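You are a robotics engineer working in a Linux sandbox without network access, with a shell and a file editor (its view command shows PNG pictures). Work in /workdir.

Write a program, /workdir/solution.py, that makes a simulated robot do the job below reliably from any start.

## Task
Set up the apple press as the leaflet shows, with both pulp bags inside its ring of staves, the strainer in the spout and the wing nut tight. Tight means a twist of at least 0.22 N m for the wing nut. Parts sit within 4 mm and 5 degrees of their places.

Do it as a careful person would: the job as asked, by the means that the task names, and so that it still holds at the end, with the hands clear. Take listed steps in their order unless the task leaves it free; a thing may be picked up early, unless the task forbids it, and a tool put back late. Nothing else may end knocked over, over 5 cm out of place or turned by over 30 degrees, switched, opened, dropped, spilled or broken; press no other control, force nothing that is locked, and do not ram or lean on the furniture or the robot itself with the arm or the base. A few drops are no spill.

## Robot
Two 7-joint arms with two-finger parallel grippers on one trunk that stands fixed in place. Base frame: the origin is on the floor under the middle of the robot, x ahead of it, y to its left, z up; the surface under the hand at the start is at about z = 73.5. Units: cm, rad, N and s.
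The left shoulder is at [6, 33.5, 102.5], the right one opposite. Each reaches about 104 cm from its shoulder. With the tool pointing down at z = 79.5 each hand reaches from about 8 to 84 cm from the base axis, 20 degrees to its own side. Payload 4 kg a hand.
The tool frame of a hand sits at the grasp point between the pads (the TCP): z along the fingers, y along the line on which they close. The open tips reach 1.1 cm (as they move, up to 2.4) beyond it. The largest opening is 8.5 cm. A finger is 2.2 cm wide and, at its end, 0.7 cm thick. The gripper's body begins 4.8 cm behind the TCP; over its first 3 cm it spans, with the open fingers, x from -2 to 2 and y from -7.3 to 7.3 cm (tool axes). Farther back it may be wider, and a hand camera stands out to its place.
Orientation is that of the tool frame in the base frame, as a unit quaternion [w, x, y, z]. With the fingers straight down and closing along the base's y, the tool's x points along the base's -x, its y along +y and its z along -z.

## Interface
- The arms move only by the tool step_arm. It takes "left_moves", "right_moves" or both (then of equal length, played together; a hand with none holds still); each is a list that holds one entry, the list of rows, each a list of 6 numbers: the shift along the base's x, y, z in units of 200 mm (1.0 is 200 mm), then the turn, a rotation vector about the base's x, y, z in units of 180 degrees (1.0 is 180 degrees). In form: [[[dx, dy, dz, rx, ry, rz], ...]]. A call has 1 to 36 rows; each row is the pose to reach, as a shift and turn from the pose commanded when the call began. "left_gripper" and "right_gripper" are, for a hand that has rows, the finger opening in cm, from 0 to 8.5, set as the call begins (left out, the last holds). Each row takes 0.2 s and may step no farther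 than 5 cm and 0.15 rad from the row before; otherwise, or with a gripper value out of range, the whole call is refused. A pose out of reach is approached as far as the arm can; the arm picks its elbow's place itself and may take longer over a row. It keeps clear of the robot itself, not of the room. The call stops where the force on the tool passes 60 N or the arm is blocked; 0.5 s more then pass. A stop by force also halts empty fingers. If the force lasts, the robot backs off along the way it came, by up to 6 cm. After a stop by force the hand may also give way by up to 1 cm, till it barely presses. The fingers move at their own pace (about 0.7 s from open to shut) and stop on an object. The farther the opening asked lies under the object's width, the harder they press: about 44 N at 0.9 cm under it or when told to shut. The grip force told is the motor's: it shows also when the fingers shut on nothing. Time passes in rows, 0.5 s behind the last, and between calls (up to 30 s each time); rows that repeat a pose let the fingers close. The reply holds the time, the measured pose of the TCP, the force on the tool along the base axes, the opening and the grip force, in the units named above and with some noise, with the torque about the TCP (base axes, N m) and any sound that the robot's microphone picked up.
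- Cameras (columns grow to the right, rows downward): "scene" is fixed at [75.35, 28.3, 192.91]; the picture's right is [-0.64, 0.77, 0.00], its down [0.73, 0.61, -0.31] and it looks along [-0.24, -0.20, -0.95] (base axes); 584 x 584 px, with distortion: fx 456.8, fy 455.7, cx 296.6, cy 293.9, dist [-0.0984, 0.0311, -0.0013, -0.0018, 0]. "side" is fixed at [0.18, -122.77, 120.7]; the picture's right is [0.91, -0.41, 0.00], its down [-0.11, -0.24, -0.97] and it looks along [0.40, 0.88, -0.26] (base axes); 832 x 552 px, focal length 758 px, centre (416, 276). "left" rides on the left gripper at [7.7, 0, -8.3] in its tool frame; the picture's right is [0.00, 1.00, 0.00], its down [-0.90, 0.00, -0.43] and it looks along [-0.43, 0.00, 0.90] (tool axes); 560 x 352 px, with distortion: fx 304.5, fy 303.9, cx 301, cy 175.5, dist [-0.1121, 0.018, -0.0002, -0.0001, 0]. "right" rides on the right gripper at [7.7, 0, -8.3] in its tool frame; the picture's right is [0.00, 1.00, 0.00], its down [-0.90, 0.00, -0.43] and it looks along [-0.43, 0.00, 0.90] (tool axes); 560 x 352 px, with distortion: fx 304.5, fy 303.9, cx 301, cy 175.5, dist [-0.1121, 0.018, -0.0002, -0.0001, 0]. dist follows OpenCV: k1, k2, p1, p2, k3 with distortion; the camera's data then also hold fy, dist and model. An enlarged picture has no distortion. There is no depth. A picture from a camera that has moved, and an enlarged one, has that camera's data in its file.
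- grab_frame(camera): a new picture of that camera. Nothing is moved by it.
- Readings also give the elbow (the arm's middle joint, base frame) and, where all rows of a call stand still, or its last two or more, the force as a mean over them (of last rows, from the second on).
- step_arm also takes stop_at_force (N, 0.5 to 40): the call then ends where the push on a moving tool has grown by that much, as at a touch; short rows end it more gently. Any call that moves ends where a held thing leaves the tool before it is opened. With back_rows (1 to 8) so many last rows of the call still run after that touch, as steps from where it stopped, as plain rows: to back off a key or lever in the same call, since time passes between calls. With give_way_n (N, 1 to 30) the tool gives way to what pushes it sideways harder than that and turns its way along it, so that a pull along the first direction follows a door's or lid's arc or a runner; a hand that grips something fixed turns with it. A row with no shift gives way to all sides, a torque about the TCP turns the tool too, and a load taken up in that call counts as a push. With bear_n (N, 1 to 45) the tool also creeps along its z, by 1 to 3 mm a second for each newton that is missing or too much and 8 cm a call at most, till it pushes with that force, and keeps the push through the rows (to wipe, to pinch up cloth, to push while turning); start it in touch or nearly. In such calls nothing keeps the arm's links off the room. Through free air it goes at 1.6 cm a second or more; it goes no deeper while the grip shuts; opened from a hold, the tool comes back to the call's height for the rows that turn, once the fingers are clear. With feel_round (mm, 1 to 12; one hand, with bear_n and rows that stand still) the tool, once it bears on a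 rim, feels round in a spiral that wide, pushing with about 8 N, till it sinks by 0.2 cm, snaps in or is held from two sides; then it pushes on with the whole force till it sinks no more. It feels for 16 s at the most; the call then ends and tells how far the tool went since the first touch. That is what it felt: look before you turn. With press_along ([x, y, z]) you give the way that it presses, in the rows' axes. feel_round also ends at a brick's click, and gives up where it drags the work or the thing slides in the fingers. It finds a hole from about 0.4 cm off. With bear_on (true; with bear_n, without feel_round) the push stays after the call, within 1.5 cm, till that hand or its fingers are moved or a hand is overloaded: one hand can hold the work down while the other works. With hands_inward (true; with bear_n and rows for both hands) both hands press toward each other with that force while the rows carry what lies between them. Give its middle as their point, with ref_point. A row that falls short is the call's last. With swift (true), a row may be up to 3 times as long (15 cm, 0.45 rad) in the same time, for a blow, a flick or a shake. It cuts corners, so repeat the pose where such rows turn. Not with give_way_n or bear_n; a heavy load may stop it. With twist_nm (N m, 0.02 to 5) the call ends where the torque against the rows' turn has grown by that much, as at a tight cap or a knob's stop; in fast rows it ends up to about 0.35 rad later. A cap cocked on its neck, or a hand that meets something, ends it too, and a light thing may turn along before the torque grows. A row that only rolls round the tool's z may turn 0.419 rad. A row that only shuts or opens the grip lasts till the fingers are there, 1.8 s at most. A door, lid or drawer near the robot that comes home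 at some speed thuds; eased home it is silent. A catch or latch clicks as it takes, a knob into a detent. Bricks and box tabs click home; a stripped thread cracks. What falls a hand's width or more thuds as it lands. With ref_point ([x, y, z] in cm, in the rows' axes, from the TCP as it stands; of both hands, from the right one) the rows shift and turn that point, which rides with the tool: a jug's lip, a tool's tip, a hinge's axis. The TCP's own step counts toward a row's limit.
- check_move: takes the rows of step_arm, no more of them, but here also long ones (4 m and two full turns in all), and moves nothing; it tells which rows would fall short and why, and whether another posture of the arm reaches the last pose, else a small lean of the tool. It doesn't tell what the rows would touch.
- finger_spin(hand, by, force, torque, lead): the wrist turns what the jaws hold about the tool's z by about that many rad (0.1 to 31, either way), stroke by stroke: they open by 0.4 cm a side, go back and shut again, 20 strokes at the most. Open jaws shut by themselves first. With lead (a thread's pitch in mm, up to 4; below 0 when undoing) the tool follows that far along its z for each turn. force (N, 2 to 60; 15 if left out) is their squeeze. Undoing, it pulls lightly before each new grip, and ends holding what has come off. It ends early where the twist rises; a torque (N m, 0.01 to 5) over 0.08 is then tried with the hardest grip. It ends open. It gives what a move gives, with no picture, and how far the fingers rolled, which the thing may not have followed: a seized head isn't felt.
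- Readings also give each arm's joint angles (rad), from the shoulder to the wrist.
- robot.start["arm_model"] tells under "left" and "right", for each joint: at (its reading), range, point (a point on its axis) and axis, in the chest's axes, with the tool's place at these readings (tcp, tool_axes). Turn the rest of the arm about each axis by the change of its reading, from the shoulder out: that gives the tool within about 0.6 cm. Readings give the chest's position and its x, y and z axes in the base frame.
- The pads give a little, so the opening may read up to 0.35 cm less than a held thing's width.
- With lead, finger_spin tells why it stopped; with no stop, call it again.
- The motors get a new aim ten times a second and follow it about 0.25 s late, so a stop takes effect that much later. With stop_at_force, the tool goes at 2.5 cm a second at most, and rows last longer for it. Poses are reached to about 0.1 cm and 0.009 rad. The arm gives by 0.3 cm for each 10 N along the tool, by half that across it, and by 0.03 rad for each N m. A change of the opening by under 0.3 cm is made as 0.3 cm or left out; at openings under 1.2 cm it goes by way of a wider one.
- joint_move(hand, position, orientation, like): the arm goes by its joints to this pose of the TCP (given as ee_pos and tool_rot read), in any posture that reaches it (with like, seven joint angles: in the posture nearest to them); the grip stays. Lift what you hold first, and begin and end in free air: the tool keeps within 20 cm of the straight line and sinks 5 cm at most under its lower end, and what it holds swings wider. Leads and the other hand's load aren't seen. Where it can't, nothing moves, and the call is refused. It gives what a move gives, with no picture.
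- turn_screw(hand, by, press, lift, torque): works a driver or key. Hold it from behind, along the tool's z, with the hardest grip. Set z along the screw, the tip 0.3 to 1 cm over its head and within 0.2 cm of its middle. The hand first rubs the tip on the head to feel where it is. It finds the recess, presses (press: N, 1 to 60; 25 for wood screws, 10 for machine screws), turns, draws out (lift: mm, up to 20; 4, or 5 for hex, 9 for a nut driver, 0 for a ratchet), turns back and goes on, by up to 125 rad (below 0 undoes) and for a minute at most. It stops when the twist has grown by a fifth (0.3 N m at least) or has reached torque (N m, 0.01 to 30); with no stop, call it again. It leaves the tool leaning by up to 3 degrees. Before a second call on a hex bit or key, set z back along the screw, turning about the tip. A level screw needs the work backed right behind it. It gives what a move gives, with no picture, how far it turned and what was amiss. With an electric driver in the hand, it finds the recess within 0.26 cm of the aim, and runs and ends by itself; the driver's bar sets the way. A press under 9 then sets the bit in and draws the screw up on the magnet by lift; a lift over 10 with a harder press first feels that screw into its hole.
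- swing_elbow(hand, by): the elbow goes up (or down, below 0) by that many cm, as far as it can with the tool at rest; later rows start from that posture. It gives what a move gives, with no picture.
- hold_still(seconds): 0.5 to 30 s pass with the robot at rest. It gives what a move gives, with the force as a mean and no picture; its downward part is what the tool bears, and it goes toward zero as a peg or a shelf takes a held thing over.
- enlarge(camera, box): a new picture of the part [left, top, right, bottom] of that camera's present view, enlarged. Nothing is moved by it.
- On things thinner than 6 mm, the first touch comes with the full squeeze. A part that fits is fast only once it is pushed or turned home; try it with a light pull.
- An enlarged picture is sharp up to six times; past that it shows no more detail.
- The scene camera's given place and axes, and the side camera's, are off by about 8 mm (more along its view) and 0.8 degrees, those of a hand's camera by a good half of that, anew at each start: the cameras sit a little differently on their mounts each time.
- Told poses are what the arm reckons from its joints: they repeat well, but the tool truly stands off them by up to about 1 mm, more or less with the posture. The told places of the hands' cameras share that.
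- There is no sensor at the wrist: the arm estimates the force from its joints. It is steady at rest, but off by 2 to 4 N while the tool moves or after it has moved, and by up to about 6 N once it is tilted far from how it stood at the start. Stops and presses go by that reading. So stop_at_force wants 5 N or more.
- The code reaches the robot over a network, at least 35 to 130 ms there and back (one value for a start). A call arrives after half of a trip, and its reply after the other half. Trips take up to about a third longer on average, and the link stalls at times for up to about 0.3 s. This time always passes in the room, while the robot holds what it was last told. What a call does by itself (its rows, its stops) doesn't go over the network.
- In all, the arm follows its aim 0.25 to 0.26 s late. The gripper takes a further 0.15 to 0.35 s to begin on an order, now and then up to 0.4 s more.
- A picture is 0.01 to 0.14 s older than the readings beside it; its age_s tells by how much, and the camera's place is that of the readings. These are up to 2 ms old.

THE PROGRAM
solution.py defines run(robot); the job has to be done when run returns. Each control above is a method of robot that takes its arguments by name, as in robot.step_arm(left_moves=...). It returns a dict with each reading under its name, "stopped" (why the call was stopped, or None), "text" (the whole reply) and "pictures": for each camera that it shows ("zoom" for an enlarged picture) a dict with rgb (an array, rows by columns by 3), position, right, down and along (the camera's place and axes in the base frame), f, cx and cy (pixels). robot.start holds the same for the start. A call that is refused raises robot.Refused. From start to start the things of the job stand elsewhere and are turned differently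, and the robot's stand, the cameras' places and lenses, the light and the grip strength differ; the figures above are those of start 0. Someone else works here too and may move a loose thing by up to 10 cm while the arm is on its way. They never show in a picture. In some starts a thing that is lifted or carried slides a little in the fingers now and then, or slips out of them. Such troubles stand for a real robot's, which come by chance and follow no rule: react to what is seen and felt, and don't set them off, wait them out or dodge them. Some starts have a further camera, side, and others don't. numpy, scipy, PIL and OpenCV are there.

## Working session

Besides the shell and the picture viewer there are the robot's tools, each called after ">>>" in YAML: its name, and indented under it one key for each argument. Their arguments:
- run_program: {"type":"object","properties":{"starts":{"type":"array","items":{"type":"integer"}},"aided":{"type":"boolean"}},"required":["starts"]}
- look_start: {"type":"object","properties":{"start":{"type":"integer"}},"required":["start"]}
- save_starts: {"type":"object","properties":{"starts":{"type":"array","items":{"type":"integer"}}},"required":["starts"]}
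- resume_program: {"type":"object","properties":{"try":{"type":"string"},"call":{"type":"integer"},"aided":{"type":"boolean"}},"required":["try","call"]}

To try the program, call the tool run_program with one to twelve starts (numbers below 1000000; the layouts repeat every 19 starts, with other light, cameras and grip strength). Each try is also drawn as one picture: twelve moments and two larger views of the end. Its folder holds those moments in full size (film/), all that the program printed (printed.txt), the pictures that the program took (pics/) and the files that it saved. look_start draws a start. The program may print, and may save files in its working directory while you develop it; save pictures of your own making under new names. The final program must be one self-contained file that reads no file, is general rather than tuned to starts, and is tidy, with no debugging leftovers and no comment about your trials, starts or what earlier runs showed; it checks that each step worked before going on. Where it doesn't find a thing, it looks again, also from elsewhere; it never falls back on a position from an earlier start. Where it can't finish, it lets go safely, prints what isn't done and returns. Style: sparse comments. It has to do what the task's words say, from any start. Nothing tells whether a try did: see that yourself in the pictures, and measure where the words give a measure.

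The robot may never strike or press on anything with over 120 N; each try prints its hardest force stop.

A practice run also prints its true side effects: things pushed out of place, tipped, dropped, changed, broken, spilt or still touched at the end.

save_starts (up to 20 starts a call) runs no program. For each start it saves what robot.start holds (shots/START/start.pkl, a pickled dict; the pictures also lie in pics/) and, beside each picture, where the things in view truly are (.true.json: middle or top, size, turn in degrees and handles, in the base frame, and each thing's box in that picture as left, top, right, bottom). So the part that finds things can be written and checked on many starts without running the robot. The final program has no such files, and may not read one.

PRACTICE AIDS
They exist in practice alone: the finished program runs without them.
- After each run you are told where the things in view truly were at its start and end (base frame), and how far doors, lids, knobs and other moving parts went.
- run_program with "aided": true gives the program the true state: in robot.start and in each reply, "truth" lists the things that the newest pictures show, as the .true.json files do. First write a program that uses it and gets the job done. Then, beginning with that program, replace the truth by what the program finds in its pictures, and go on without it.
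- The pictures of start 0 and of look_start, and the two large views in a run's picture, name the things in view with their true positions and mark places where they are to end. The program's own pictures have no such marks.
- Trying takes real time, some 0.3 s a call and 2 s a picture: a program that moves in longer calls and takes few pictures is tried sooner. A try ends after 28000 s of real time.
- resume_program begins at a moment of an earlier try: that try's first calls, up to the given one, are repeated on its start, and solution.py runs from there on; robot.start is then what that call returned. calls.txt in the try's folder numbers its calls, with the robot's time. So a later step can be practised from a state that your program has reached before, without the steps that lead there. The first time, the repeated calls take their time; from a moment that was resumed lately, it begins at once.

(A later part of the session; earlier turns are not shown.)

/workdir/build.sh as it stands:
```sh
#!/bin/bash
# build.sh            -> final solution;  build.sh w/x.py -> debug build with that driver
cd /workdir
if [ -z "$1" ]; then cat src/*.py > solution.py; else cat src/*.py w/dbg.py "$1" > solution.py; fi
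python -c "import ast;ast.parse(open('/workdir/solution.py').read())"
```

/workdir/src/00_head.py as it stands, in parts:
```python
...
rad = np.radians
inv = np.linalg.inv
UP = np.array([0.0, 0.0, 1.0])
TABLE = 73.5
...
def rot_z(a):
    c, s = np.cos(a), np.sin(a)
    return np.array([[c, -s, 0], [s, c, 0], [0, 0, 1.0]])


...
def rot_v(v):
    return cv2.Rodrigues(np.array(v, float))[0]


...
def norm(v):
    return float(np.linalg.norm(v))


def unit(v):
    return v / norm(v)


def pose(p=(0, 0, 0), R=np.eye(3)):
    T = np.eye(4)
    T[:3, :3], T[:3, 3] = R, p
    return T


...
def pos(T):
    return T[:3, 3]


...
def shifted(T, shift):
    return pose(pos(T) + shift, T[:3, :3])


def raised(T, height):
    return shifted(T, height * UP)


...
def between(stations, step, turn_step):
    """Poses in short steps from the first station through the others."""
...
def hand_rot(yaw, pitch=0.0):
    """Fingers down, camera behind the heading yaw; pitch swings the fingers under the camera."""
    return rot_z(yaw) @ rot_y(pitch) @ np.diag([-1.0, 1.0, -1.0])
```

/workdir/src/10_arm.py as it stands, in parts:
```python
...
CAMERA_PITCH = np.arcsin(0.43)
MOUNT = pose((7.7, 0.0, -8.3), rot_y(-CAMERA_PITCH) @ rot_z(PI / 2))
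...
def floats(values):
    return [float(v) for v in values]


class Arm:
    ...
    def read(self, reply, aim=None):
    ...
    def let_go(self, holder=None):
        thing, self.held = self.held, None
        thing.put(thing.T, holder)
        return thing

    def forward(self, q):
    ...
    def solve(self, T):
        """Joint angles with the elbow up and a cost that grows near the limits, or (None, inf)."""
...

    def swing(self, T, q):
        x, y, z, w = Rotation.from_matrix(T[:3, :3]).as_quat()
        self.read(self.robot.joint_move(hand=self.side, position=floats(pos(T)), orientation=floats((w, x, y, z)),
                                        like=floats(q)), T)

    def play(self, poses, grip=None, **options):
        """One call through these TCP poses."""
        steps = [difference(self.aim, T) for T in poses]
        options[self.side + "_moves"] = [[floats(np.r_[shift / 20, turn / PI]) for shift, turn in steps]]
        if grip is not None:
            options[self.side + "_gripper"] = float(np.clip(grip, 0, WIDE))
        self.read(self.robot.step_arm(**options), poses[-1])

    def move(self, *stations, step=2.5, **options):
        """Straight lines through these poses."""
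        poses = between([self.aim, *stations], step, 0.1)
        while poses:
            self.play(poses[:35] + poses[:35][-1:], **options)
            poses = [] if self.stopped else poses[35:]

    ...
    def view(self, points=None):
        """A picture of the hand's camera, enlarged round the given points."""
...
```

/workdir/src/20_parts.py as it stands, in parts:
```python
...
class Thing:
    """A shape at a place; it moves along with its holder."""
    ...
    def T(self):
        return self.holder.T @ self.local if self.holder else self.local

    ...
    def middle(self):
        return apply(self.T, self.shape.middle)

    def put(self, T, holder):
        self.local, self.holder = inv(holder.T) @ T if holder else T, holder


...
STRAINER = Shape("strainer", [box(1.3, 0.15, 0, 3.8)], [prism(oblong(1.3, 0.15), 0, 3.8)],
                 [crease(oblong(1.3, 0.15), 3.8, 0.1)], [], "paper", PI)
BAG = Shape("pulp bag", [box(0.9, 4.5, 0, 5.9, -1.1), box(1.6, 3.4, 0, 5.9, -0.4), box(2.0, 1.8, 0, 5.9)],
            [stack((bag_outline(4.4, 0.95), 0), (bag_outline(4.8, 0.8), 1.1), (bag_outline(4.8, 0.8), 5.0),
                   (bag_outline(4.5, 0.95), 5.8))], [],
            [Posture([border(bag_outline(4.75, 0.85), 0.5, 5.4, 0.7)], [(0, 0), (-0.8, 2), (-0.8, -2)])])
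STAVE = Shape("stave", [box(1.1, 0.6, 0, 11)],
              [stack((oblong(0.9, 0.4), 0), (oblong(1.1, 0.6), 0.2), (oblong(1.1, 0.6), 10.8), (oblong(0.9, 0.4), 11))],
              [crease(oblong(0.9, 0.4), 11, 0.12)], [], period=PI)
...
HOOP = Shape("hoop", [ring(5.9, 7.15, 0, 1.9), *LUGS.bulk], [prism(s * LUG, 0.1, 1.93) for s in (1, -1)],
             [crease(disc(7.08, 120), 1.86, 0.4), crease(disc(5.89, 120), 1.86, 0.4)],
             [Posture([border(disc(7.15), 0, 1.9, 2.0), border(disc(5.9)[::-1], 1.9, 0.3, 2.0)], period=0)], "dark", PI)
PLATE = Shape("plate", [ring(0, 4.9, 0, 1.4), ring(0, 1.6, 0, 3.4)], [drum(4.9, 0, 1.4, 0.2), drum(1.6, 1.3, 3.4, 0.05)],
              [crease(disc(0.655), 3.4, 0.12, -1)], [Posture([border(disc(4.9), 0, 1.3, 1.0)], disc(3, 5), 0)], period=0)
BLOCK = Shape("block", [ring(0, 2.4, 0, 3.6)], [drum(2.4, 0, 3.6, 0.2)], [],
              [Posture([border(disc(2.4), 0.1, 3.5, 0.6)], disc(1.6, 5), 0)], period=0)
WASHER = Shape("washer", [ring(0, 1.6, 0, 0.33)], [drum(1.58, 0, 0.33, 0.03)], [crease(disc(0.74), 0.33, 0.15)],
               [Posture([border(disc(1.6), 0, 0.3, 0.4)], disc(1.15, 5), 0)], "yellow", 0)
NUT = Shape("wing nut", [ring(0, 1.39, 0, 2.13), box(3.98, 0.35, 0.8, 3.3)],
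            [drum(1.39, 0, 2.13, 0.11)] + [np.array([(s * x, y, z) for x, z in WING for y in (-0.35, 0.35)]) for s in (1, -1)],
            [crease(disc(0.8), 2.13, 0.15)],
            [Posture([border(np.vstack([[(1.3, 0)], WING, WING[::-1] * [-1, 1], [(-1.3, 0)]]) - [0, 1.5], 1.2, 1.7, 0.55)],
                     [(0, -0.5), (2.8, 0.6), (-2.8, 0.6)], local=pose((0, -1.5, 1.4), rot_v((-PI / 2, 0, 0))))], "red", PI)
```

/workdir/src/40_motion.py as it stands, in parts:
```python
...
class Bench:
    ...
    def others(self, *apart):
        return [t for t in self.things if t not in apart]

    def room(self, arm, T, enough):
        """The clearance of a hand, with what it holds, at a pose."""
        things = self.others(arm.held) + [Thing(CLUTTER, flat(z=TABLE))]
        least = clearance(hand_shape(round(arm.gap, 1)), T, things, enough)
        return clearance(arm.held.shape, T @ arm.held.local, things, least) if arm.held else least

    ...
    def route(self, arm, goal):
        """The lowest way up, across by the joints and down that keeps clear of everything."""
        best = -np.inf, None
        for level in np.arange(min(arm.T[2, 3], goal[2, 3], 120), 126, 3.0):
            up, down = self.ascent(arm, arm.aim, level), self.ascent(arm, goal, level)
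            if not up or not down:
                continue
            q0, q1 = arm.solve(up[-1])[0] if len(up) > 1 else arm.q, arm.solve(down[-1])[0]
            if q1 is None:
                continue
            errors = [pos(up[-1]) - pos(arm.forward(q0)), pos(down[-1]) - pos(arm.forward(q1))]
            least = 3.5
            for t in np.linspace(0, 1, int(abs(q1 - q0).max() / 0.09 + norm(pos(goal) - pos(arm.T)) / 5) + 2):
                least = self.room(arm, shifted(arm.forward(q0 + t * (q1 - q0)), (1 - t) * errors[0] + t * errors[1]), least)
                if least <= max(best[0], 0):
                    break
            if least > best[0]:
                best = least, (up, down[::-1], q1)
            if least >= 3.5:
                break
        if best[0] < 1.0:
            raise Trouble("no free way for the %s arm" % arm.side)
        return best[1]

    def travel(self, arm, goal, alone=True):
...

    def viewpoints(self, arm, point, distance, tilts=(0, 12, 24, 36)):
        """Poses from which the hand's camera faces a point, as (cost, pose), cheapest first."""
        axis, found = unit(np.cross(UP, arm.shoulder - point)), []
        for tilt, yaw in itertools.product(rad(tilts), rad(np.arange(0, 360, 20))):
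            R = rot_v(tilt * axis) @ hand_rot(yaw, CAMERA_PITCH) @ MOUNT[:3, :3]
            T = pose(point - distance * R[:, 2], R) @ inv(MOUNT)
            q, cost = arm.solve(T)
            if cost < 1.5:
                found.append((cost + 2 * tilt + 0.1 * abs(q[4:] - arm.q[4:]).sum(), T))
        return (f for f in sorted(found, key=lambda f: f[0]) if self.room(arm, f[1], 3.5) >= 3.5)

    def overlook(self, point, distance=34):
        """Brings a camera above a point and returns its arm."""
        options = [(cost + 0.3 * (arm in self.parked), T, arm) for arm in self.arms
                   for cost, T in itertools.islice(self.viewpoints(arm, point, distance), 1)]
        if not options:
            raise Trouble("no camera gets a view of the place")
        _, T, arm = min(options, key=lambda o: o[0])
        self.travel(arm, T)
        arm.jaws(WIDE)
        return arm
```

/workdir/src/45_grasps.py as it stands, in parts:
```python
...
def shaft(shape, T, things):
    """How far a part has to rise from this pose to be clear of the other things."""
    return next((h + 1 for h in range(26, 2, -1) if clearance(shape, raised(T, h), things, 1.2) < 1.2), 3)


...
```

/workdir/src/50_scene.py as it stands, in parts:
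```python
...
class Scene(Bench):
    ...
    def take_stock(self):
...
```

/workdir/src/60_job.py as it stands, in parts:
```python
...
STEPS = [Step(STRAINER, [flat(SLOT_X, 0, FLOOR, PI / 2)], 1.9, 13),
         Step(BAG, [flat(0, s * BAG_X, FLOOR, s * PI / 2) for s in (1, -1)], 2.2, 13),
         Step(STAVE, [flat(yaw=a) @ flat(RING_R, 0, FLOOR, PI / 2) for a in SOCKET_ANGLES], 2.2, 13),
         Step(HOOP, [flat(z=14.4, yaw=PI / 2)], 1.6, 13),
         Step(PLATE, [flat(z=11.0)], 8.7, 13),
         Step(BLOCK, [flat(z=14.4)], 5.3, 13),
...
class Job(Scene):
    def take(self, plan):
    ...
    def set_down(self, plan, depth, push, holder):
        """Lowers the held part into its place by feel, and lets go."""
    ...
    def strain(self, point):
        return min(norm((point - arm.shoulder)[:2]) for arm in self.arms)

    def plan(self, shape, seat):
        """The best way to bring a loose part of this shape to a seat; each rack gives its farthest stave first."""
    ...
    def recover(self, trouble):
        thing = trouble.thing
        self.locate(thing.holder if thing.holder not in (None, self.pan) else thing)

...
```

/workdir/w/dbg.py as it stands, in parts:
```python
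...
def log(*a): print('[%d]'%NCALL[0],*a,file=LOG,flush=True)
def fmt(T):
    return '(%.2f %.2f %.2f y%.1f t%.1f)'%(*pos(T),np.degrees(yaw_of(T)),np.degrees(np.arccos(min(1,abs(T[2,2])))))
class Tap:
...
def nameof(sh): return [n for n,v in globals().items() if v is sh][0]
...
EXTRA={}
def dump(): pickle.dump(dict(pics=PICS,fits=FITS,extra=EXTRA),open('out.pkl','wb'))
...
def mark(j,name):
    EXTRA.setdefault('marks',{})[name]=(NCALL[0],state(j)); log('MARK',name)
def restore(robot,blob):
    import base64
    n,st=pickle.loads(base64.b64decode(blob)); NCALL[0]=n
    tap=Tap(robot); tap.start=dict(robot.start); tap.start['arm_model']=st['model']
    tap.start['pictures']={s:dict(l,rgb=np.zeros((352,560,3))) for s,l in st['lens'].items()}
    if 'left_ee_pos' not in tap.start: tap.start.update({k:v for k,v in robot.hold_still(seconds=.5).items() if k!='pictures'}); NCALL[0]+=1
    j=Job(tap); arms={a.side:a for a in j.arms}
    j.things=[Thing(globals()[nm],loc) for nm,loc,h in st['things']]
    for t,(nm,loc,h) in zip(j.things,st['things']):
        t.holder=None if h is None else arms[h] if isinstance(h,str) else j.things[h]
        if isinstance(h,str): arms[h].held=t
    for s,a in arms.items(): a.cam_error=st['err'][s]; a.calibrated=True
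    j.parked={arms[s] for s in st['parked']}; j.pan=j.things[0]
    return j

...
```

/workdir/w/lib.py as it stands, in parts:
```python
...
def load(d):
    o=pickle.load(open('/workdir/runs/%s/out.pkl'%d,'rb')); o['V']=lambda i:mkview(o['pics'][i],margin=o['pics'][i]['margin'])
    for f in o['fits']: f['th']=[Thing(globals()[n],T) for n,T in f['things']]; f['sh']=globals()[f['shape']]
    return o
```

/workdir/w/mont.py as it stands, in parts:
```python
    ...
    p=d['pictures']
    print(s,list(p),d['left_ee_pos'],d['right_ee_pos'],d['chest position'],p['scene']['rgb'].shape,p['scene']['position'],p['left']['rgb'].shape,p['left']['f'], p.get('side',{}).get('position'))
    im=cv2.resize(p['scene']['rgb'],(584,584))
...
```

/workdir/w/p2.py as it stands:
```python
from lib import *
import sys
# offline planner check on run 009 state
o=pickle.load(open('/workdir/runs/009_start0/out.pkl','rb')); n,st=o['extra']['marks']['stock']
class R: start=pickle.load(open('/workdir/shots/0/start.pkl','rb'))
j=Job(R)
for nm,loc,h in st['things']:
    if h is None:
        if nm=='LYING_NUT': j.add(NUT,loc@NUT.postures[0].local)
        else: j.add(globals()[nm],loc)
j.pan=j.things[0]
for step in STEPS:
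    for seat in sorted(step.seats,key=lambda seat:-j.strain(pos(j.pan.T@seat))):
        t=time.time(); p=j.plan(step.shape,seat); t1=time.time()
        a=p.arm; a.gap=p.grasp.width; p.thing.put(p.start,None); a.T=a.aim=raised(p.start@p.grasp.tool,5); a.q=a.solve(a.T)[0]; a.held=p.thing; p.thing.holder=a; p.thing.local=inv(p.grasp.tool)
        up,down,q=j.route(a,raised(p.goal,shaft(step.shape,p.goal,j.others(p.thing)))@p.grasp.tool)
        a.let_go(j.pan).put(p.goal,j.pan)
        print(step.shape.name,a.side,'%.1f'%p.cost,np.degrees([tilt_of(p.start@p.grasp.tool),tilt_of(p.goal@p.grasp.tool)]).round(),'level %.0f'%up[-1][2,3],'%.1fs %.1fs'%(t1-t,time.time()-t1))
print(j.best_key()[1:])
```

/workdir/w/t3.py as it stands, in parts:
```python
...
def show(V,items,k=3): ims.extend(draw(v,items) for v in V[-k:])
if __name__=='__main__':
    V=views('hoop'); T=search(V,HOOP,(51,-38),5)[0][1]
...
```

View /workdir/w/a.png

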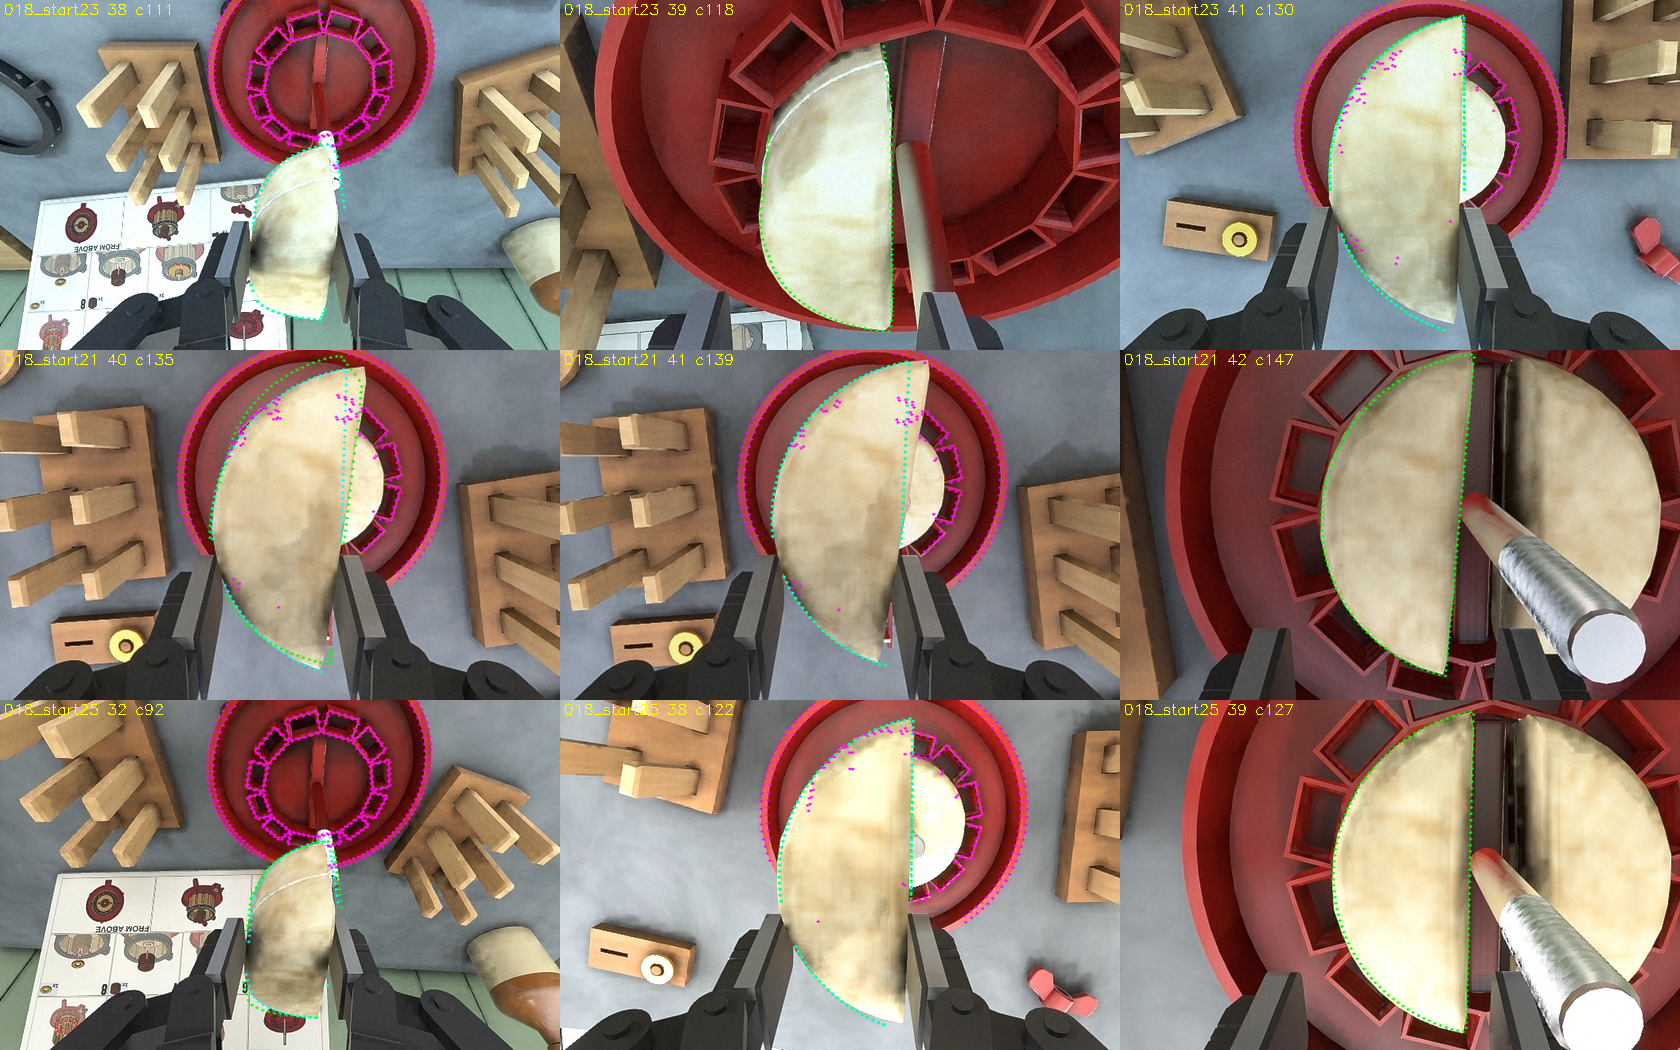

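```bash
cd /workdir/w && cat > r1.py <<'E'
from lib import *
def job(run,markname=None):
    o=pickle.load(open('/workdir/runs/%s/out.pkl'%run,'rb')); m=o['extra']['marks']; n,st=m[markname or list(m)[-1]]
    class R: start=dict(pickle.load(open('/workdir/shots/0/start.pkl','rb')),arm_model=st['model'])
    j=Job(R); j.things=[Thing(globals()[nm],loc) for nm,loc,h in st['things']]
    for t,(nm,loc,h) in zip(j.things,st['things']): t.holder=None if h is None else j.things[h]
    j.pan=j.things[0]; j.parked={a for a in j.arms if a.side in st['parked']}
    return j
if __name__=='__main__':
  for run,k in (('018_start0',7),('018_start29',7),('018_start26',2)):
    j=job(run); step=STEPS[k]; seat=sorted(step.seats,key=lambda seat:-j.strain(pos(j.pan.T@seat)))[0]
    p=j.plan(step.shape,seat); a=p.arm; a.gap=p.grasp.width; p.thing.put(p.start,None); a.T=a.aim=raised(p.start@p.grasp.tool,5); a.q=a.solve(a.T)[0]; a.held=p.thing; p.thing.holder=a; p.thing.local=inv(p.grasp.tool)
    up,down,q1=j.route(a,raised(p.goal,shaft(step.shape,p.goal,j.others(p.thing)))@p.grasp.tool); q0=a.solve(up[-1])[0]
    P=np.array([pos(a.forward(q0+t*(q1-q0))) for t in np.linspace(0,1,21)]); u=unit(P[-1]-P[0]); D=P-P[0]; dev=np.linalg.norm(D-np.clip(D@u,0,norm(D[-1]))[:,None]*u,axis=1)
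    print(run,a.side,q0,q1,P[0],P[-1],'dev',dev.max().round(1),'sink',(min(P[0,2],P[-1,2])-P[:,2].min()).round(1),a.solve(down[0])[1],a.low,a.high)
E
python r1.py
```

```text
018_start0 right [ 1.589  0.235  1.127  1.646 -0.335  1.266 -2.402] [-0.099  0.89  -0.384  1.284 -1.11   1.421  2.094] [ 35.862  -5.704 107.486] [ 55.914   1.588 107.486] dev 12.3 sink 9.5 0.0 [-3.054 -2.199 -3.054  0.035 -3.054 -2.042 -3.054] [3.054 2.199 3.054 2.531 3.054 2.042 3.054]
018_start29 right [ 0.401  0.456 -0.604  1.464  0.092  1.36  -1.218] [ 0.081  1.022 -0.353  1.202 -1.094  1.426  2.15 ] [ 33.446   0.871 101.486] [ 52.367   9.229 101.486] dev 5.0 sink 1.6 0.0 [-3.054 -2.199 -3.054  0.035 -3.054 -2.042 -3.054] [3.054 2.199 3.054 2.531 3.054 2.042 3.054]
018_start26 right [ 0.089  0.677 -0.448  1.24   0.645  0.864  2.403] [ 0.174  0.931 -0.353  0.709 -0.123  1.187 -2.239] [ 74.233 -15.648  99.66 ] [74.007 -0.11  99.66 ] dev 1.7 sink 1.6 8.794447865636224e-05 [-3.054 -2.199 -3.054  0.035 -3.054 -2.042 -3.054] [3.054 2.199 3.054 2.531 3.054 2.042 3.054]
```

```bash
cd /workdir && python - <<'E'
import re
p='src/10_arm.py'; s=open(p).read()
old=s[s.index("    def swing(self, T, q):"):s.index("    def play(self")]
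new='''    def arc(self, A, q0, B, q1):
        """The poses that the hand passes when the joints turn evenly."""
        errors = pos(A) - pos(self.forward(q0)), pos(B) - pos(self.forward(q1))
        for t in np.linspace(0, 1, int(abs(q1 - q0).max() / 0.09 + norm(pos(B) - pos(A)) / 5) + 2):
            yield shifted(self.forward(q0 + t * (q1 - q0)), (1 - t) * errors[0] + t * errors[1])

    def swing(self, T, q):
        x, y, z, w = Rotation.from_matrix(T[:3, :3]).as_quat()
        try:
            self.read(self.robot.joint_move(hand=self.side, position=floats(pos(T)), orientation=floats((w, x, y, z)),
                                            like=floats(q)), T)
        except self.robot.Refused:
            self.move(*list(self.arc(self.T, self.q, T, q))[1:-1], T, step=4)

'''
s=s.replace(old,new); open(p,'w').write(s)
p='src/40_motion.py'; s=open(p).read()
old=s[s.index("            errors = [pos(up[-1])"):s.index("                if least <= max(best[0], 0):")]
new='''            least = 3.5
            for T in arm.arc(up[-1], q0, down[-1], q1):
                least = self.room(arm, T, least)
'''
s=s.replace(old,new)
old=s[s.index("    def viewpoints("):s.index("    def overlook(")]
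new='''    def viewpoints(self, arm, point, distance, tilts=(0, 12, 24, 36), sides=(0,)):
        """Poses from which the hand's camera faces a point, as (cost, pose), cheapest first.

        The camera is tilted toward the shoulder, or so many degrees to a side of it."""
        axis, found = unit(np.cross(UP, arm.shoulder - point)), []
        for tilt, side, yaw in itertools.product(rad(tilts), rad(sides), rad(np.arange(0, 360, 20))):
            R = rot_v(tilt * rot_z(side) @ axis) @ hand_rot(yaw, CAMERA_PITCH) @ MOUNT[:3, :3]
            T = pose(point - distance * R[:, 2], R) @ inv(MOUNT)
            q, cost = arm.solve(T)
            if cost < 1.5:
                found.append((cost + 2 * tilt - abs(side) + 0.1 * abs(q[4:] - arm.q[4:]).sum(), T))
        return (f for f in sorted(found, key=lambda f: f[0]) if self.room(arm, f[1], 3.5) >= 3.5)

'''
s=s.replace(old,new)
s+='''
    def look_round(self, point, distance=38):
        """Pictures of a place from above and from three sides."""
        arm = self.overlook(point, distance)
        views = [arm.view()]
        for sides in ((110, 85, 60), (0,), (-110, -85, -60)):
            for _, T in itertools.islice(self.viewpoints(arm, point, distance, (27, 37), sides), 1):
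                self.travel(arm, T)
                views.append(arm.view())
        return views
'''
open(p,'w').write(s)
E
cat > w/e10.py <<'E'
import traceback
TRUTH=[None]
_ga=Tap.__getattr__
def ga(s,n):
    f=_ga(s,n)
    def call(**k):
        out=f(**k)
        if out.get('truth'): TRUTH[0]=out['truth']
        return out
    return call
Tap.__getattr__=ga
def run(robot):
    j=Job(Tap(robot)); t0=_time.process_time(); drops=EXTRA['drops']=[]
    rng=np.random.default_rng(int(abs(robot.start['left_ee_pos'][0]*1000+robot.start['right_ee_pos'][1]*100)))
    try:
        j.take_stock(); mark(j,'stock')
        steps={s.shape:s for s in STEPS}
        # (shape, drop?)
        seq=[(STRAINER,1),(BAG,1),(BAG,rng.random()<.5),(STAVE,1),(STAVE,0),(STAVE,1),(STAVE,0),(STAVE,0),(STAVE,1),(STAVE,1),(WASHER,1),(BLOCK,1),(NUT,1),(HOOP,1),(PLATE,1)]
        used={}
        for shape,drop in seq:
            step=steps[shape]; seats=sorted(step.seats,key=lambda seat:-j.strain(pos(j.pan.T@seat))); seat=seats[used.get(shape,0)%len(seats)]
            t=None; natural=False
            try:
                p=j.plan(shape,seat); t=p.thing; a=p.arm; start=t.T.copy(); home=t.holder,t.local.copy()
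                j.take(p)
                if not drop:
                    j.set_down(p,step.depth,step.push,j.pan); used[shape]=used.get(shape,0)+1; continue
                up,down,q=j.route(a,raised(p.goal,shaft(shape,p.goal,j.others(t)))@inv(t.local))
                if rng.random()<.5 and len(up)>1:
                    path=between(up,2.,.1); f=rng.random(); kind='up'
                else:
                    if len(up)>1: a.move(*up[1:])
                    path=between(list(a.arc(a.T,a.q,down[0],q)),3.,.12); f=rng.random()**1.5; kind='swing'
                k=int(f*(len(path)-1))
                for i in range(0,k,30): a.play(path[i:min(i+30,k)])
                a.held=None; a.play(path[k:k+3],grip=min(8.5,a.gap+1.)); a.held=t; a.let_go()
            except Astray as e:
                log('NATURAL',e); natural=True; kind='natural'
                if 'slipped' not in str(e):
                    try: j.recover(e)
                    except Trouble: j.things.remove(t)
                    continue
            except Trouble as e:
                log('TROUBLE',e)
                if any(a.held for a in j.arms): raise
                continue
            last=t.T.copy(); j.things.remove(t); P=np.r_[t.middle[:2],TABLE+3]
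            vs=j.look_round(P)
            drops.append(dict(shape=nameof(shape),kind=kind,last=last,start=start,pics=[v.id for v in vs],things=[(nameof(o.shape),o.T) for o in j.things],truth=TRUTH[0],call=NCALL[0]))
            log('DROP',shape.name,kind,fmt(start),fmt(last),[v.id for v in vs]); mark(j,'drop%d'%len(drops))
        print('done')
    except Exception as e:
        log('FAILED',traceback.format_exc()); print('FAILED',repr(e)[:150])
    finally: log('cpu',_time.process_time()-t0); dump()
E
./build.sh w/e10.py && cd w && python p2.py | tail -3; cat ../shots/0/pics/*scene.true.json | head -c 700
```

```text
washer right 1.9 [0. 0.] level 101 0.8s 0.3s
wing nut left 2.8 [10. 80.] level 101 0.1s 0.3s
(np.float64(0.0), np.float64(2.443460952792061))
{"time_s": 0.0, "things": [{"name": "apple press pan", "centre": [54.5, 2.1, 83.4], "size": [21.0, 24.8, 19.7], "yaw": -90.0, "tilt": 0, "foot_top_z": [73.5, 93.2], "box": [237, 269, 322, 352]}, {"name": "beech stave", "centre": [46.2, 31.7, 79.6], "size": [2.2, 1.2, 11.0], "yaw": 6.0, "tilt": 0, "foot_top_z": [74.1, 85.1], "box": [387, 347, 403, 364]}, {"name": "beech stave", "centre": [51.5, 32.3, 79.6], "size": [2.2, 1.2, 11.0], "yaw": 6.0, "tilt": 0, "foot_top_z": [74.1, 85.1], "box": [376, 366, 392, 382]}, {"name": "beech stave", "centre": [56.9, 32.9, 79.6], "size": [2.2, 1.2, 11.0], "yaw": 6.0, "tilt": 0, "foot_top_z": [74.1, 85.1], "box": [366, 386, 379, 400]}, {"name": "beech stave"
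```

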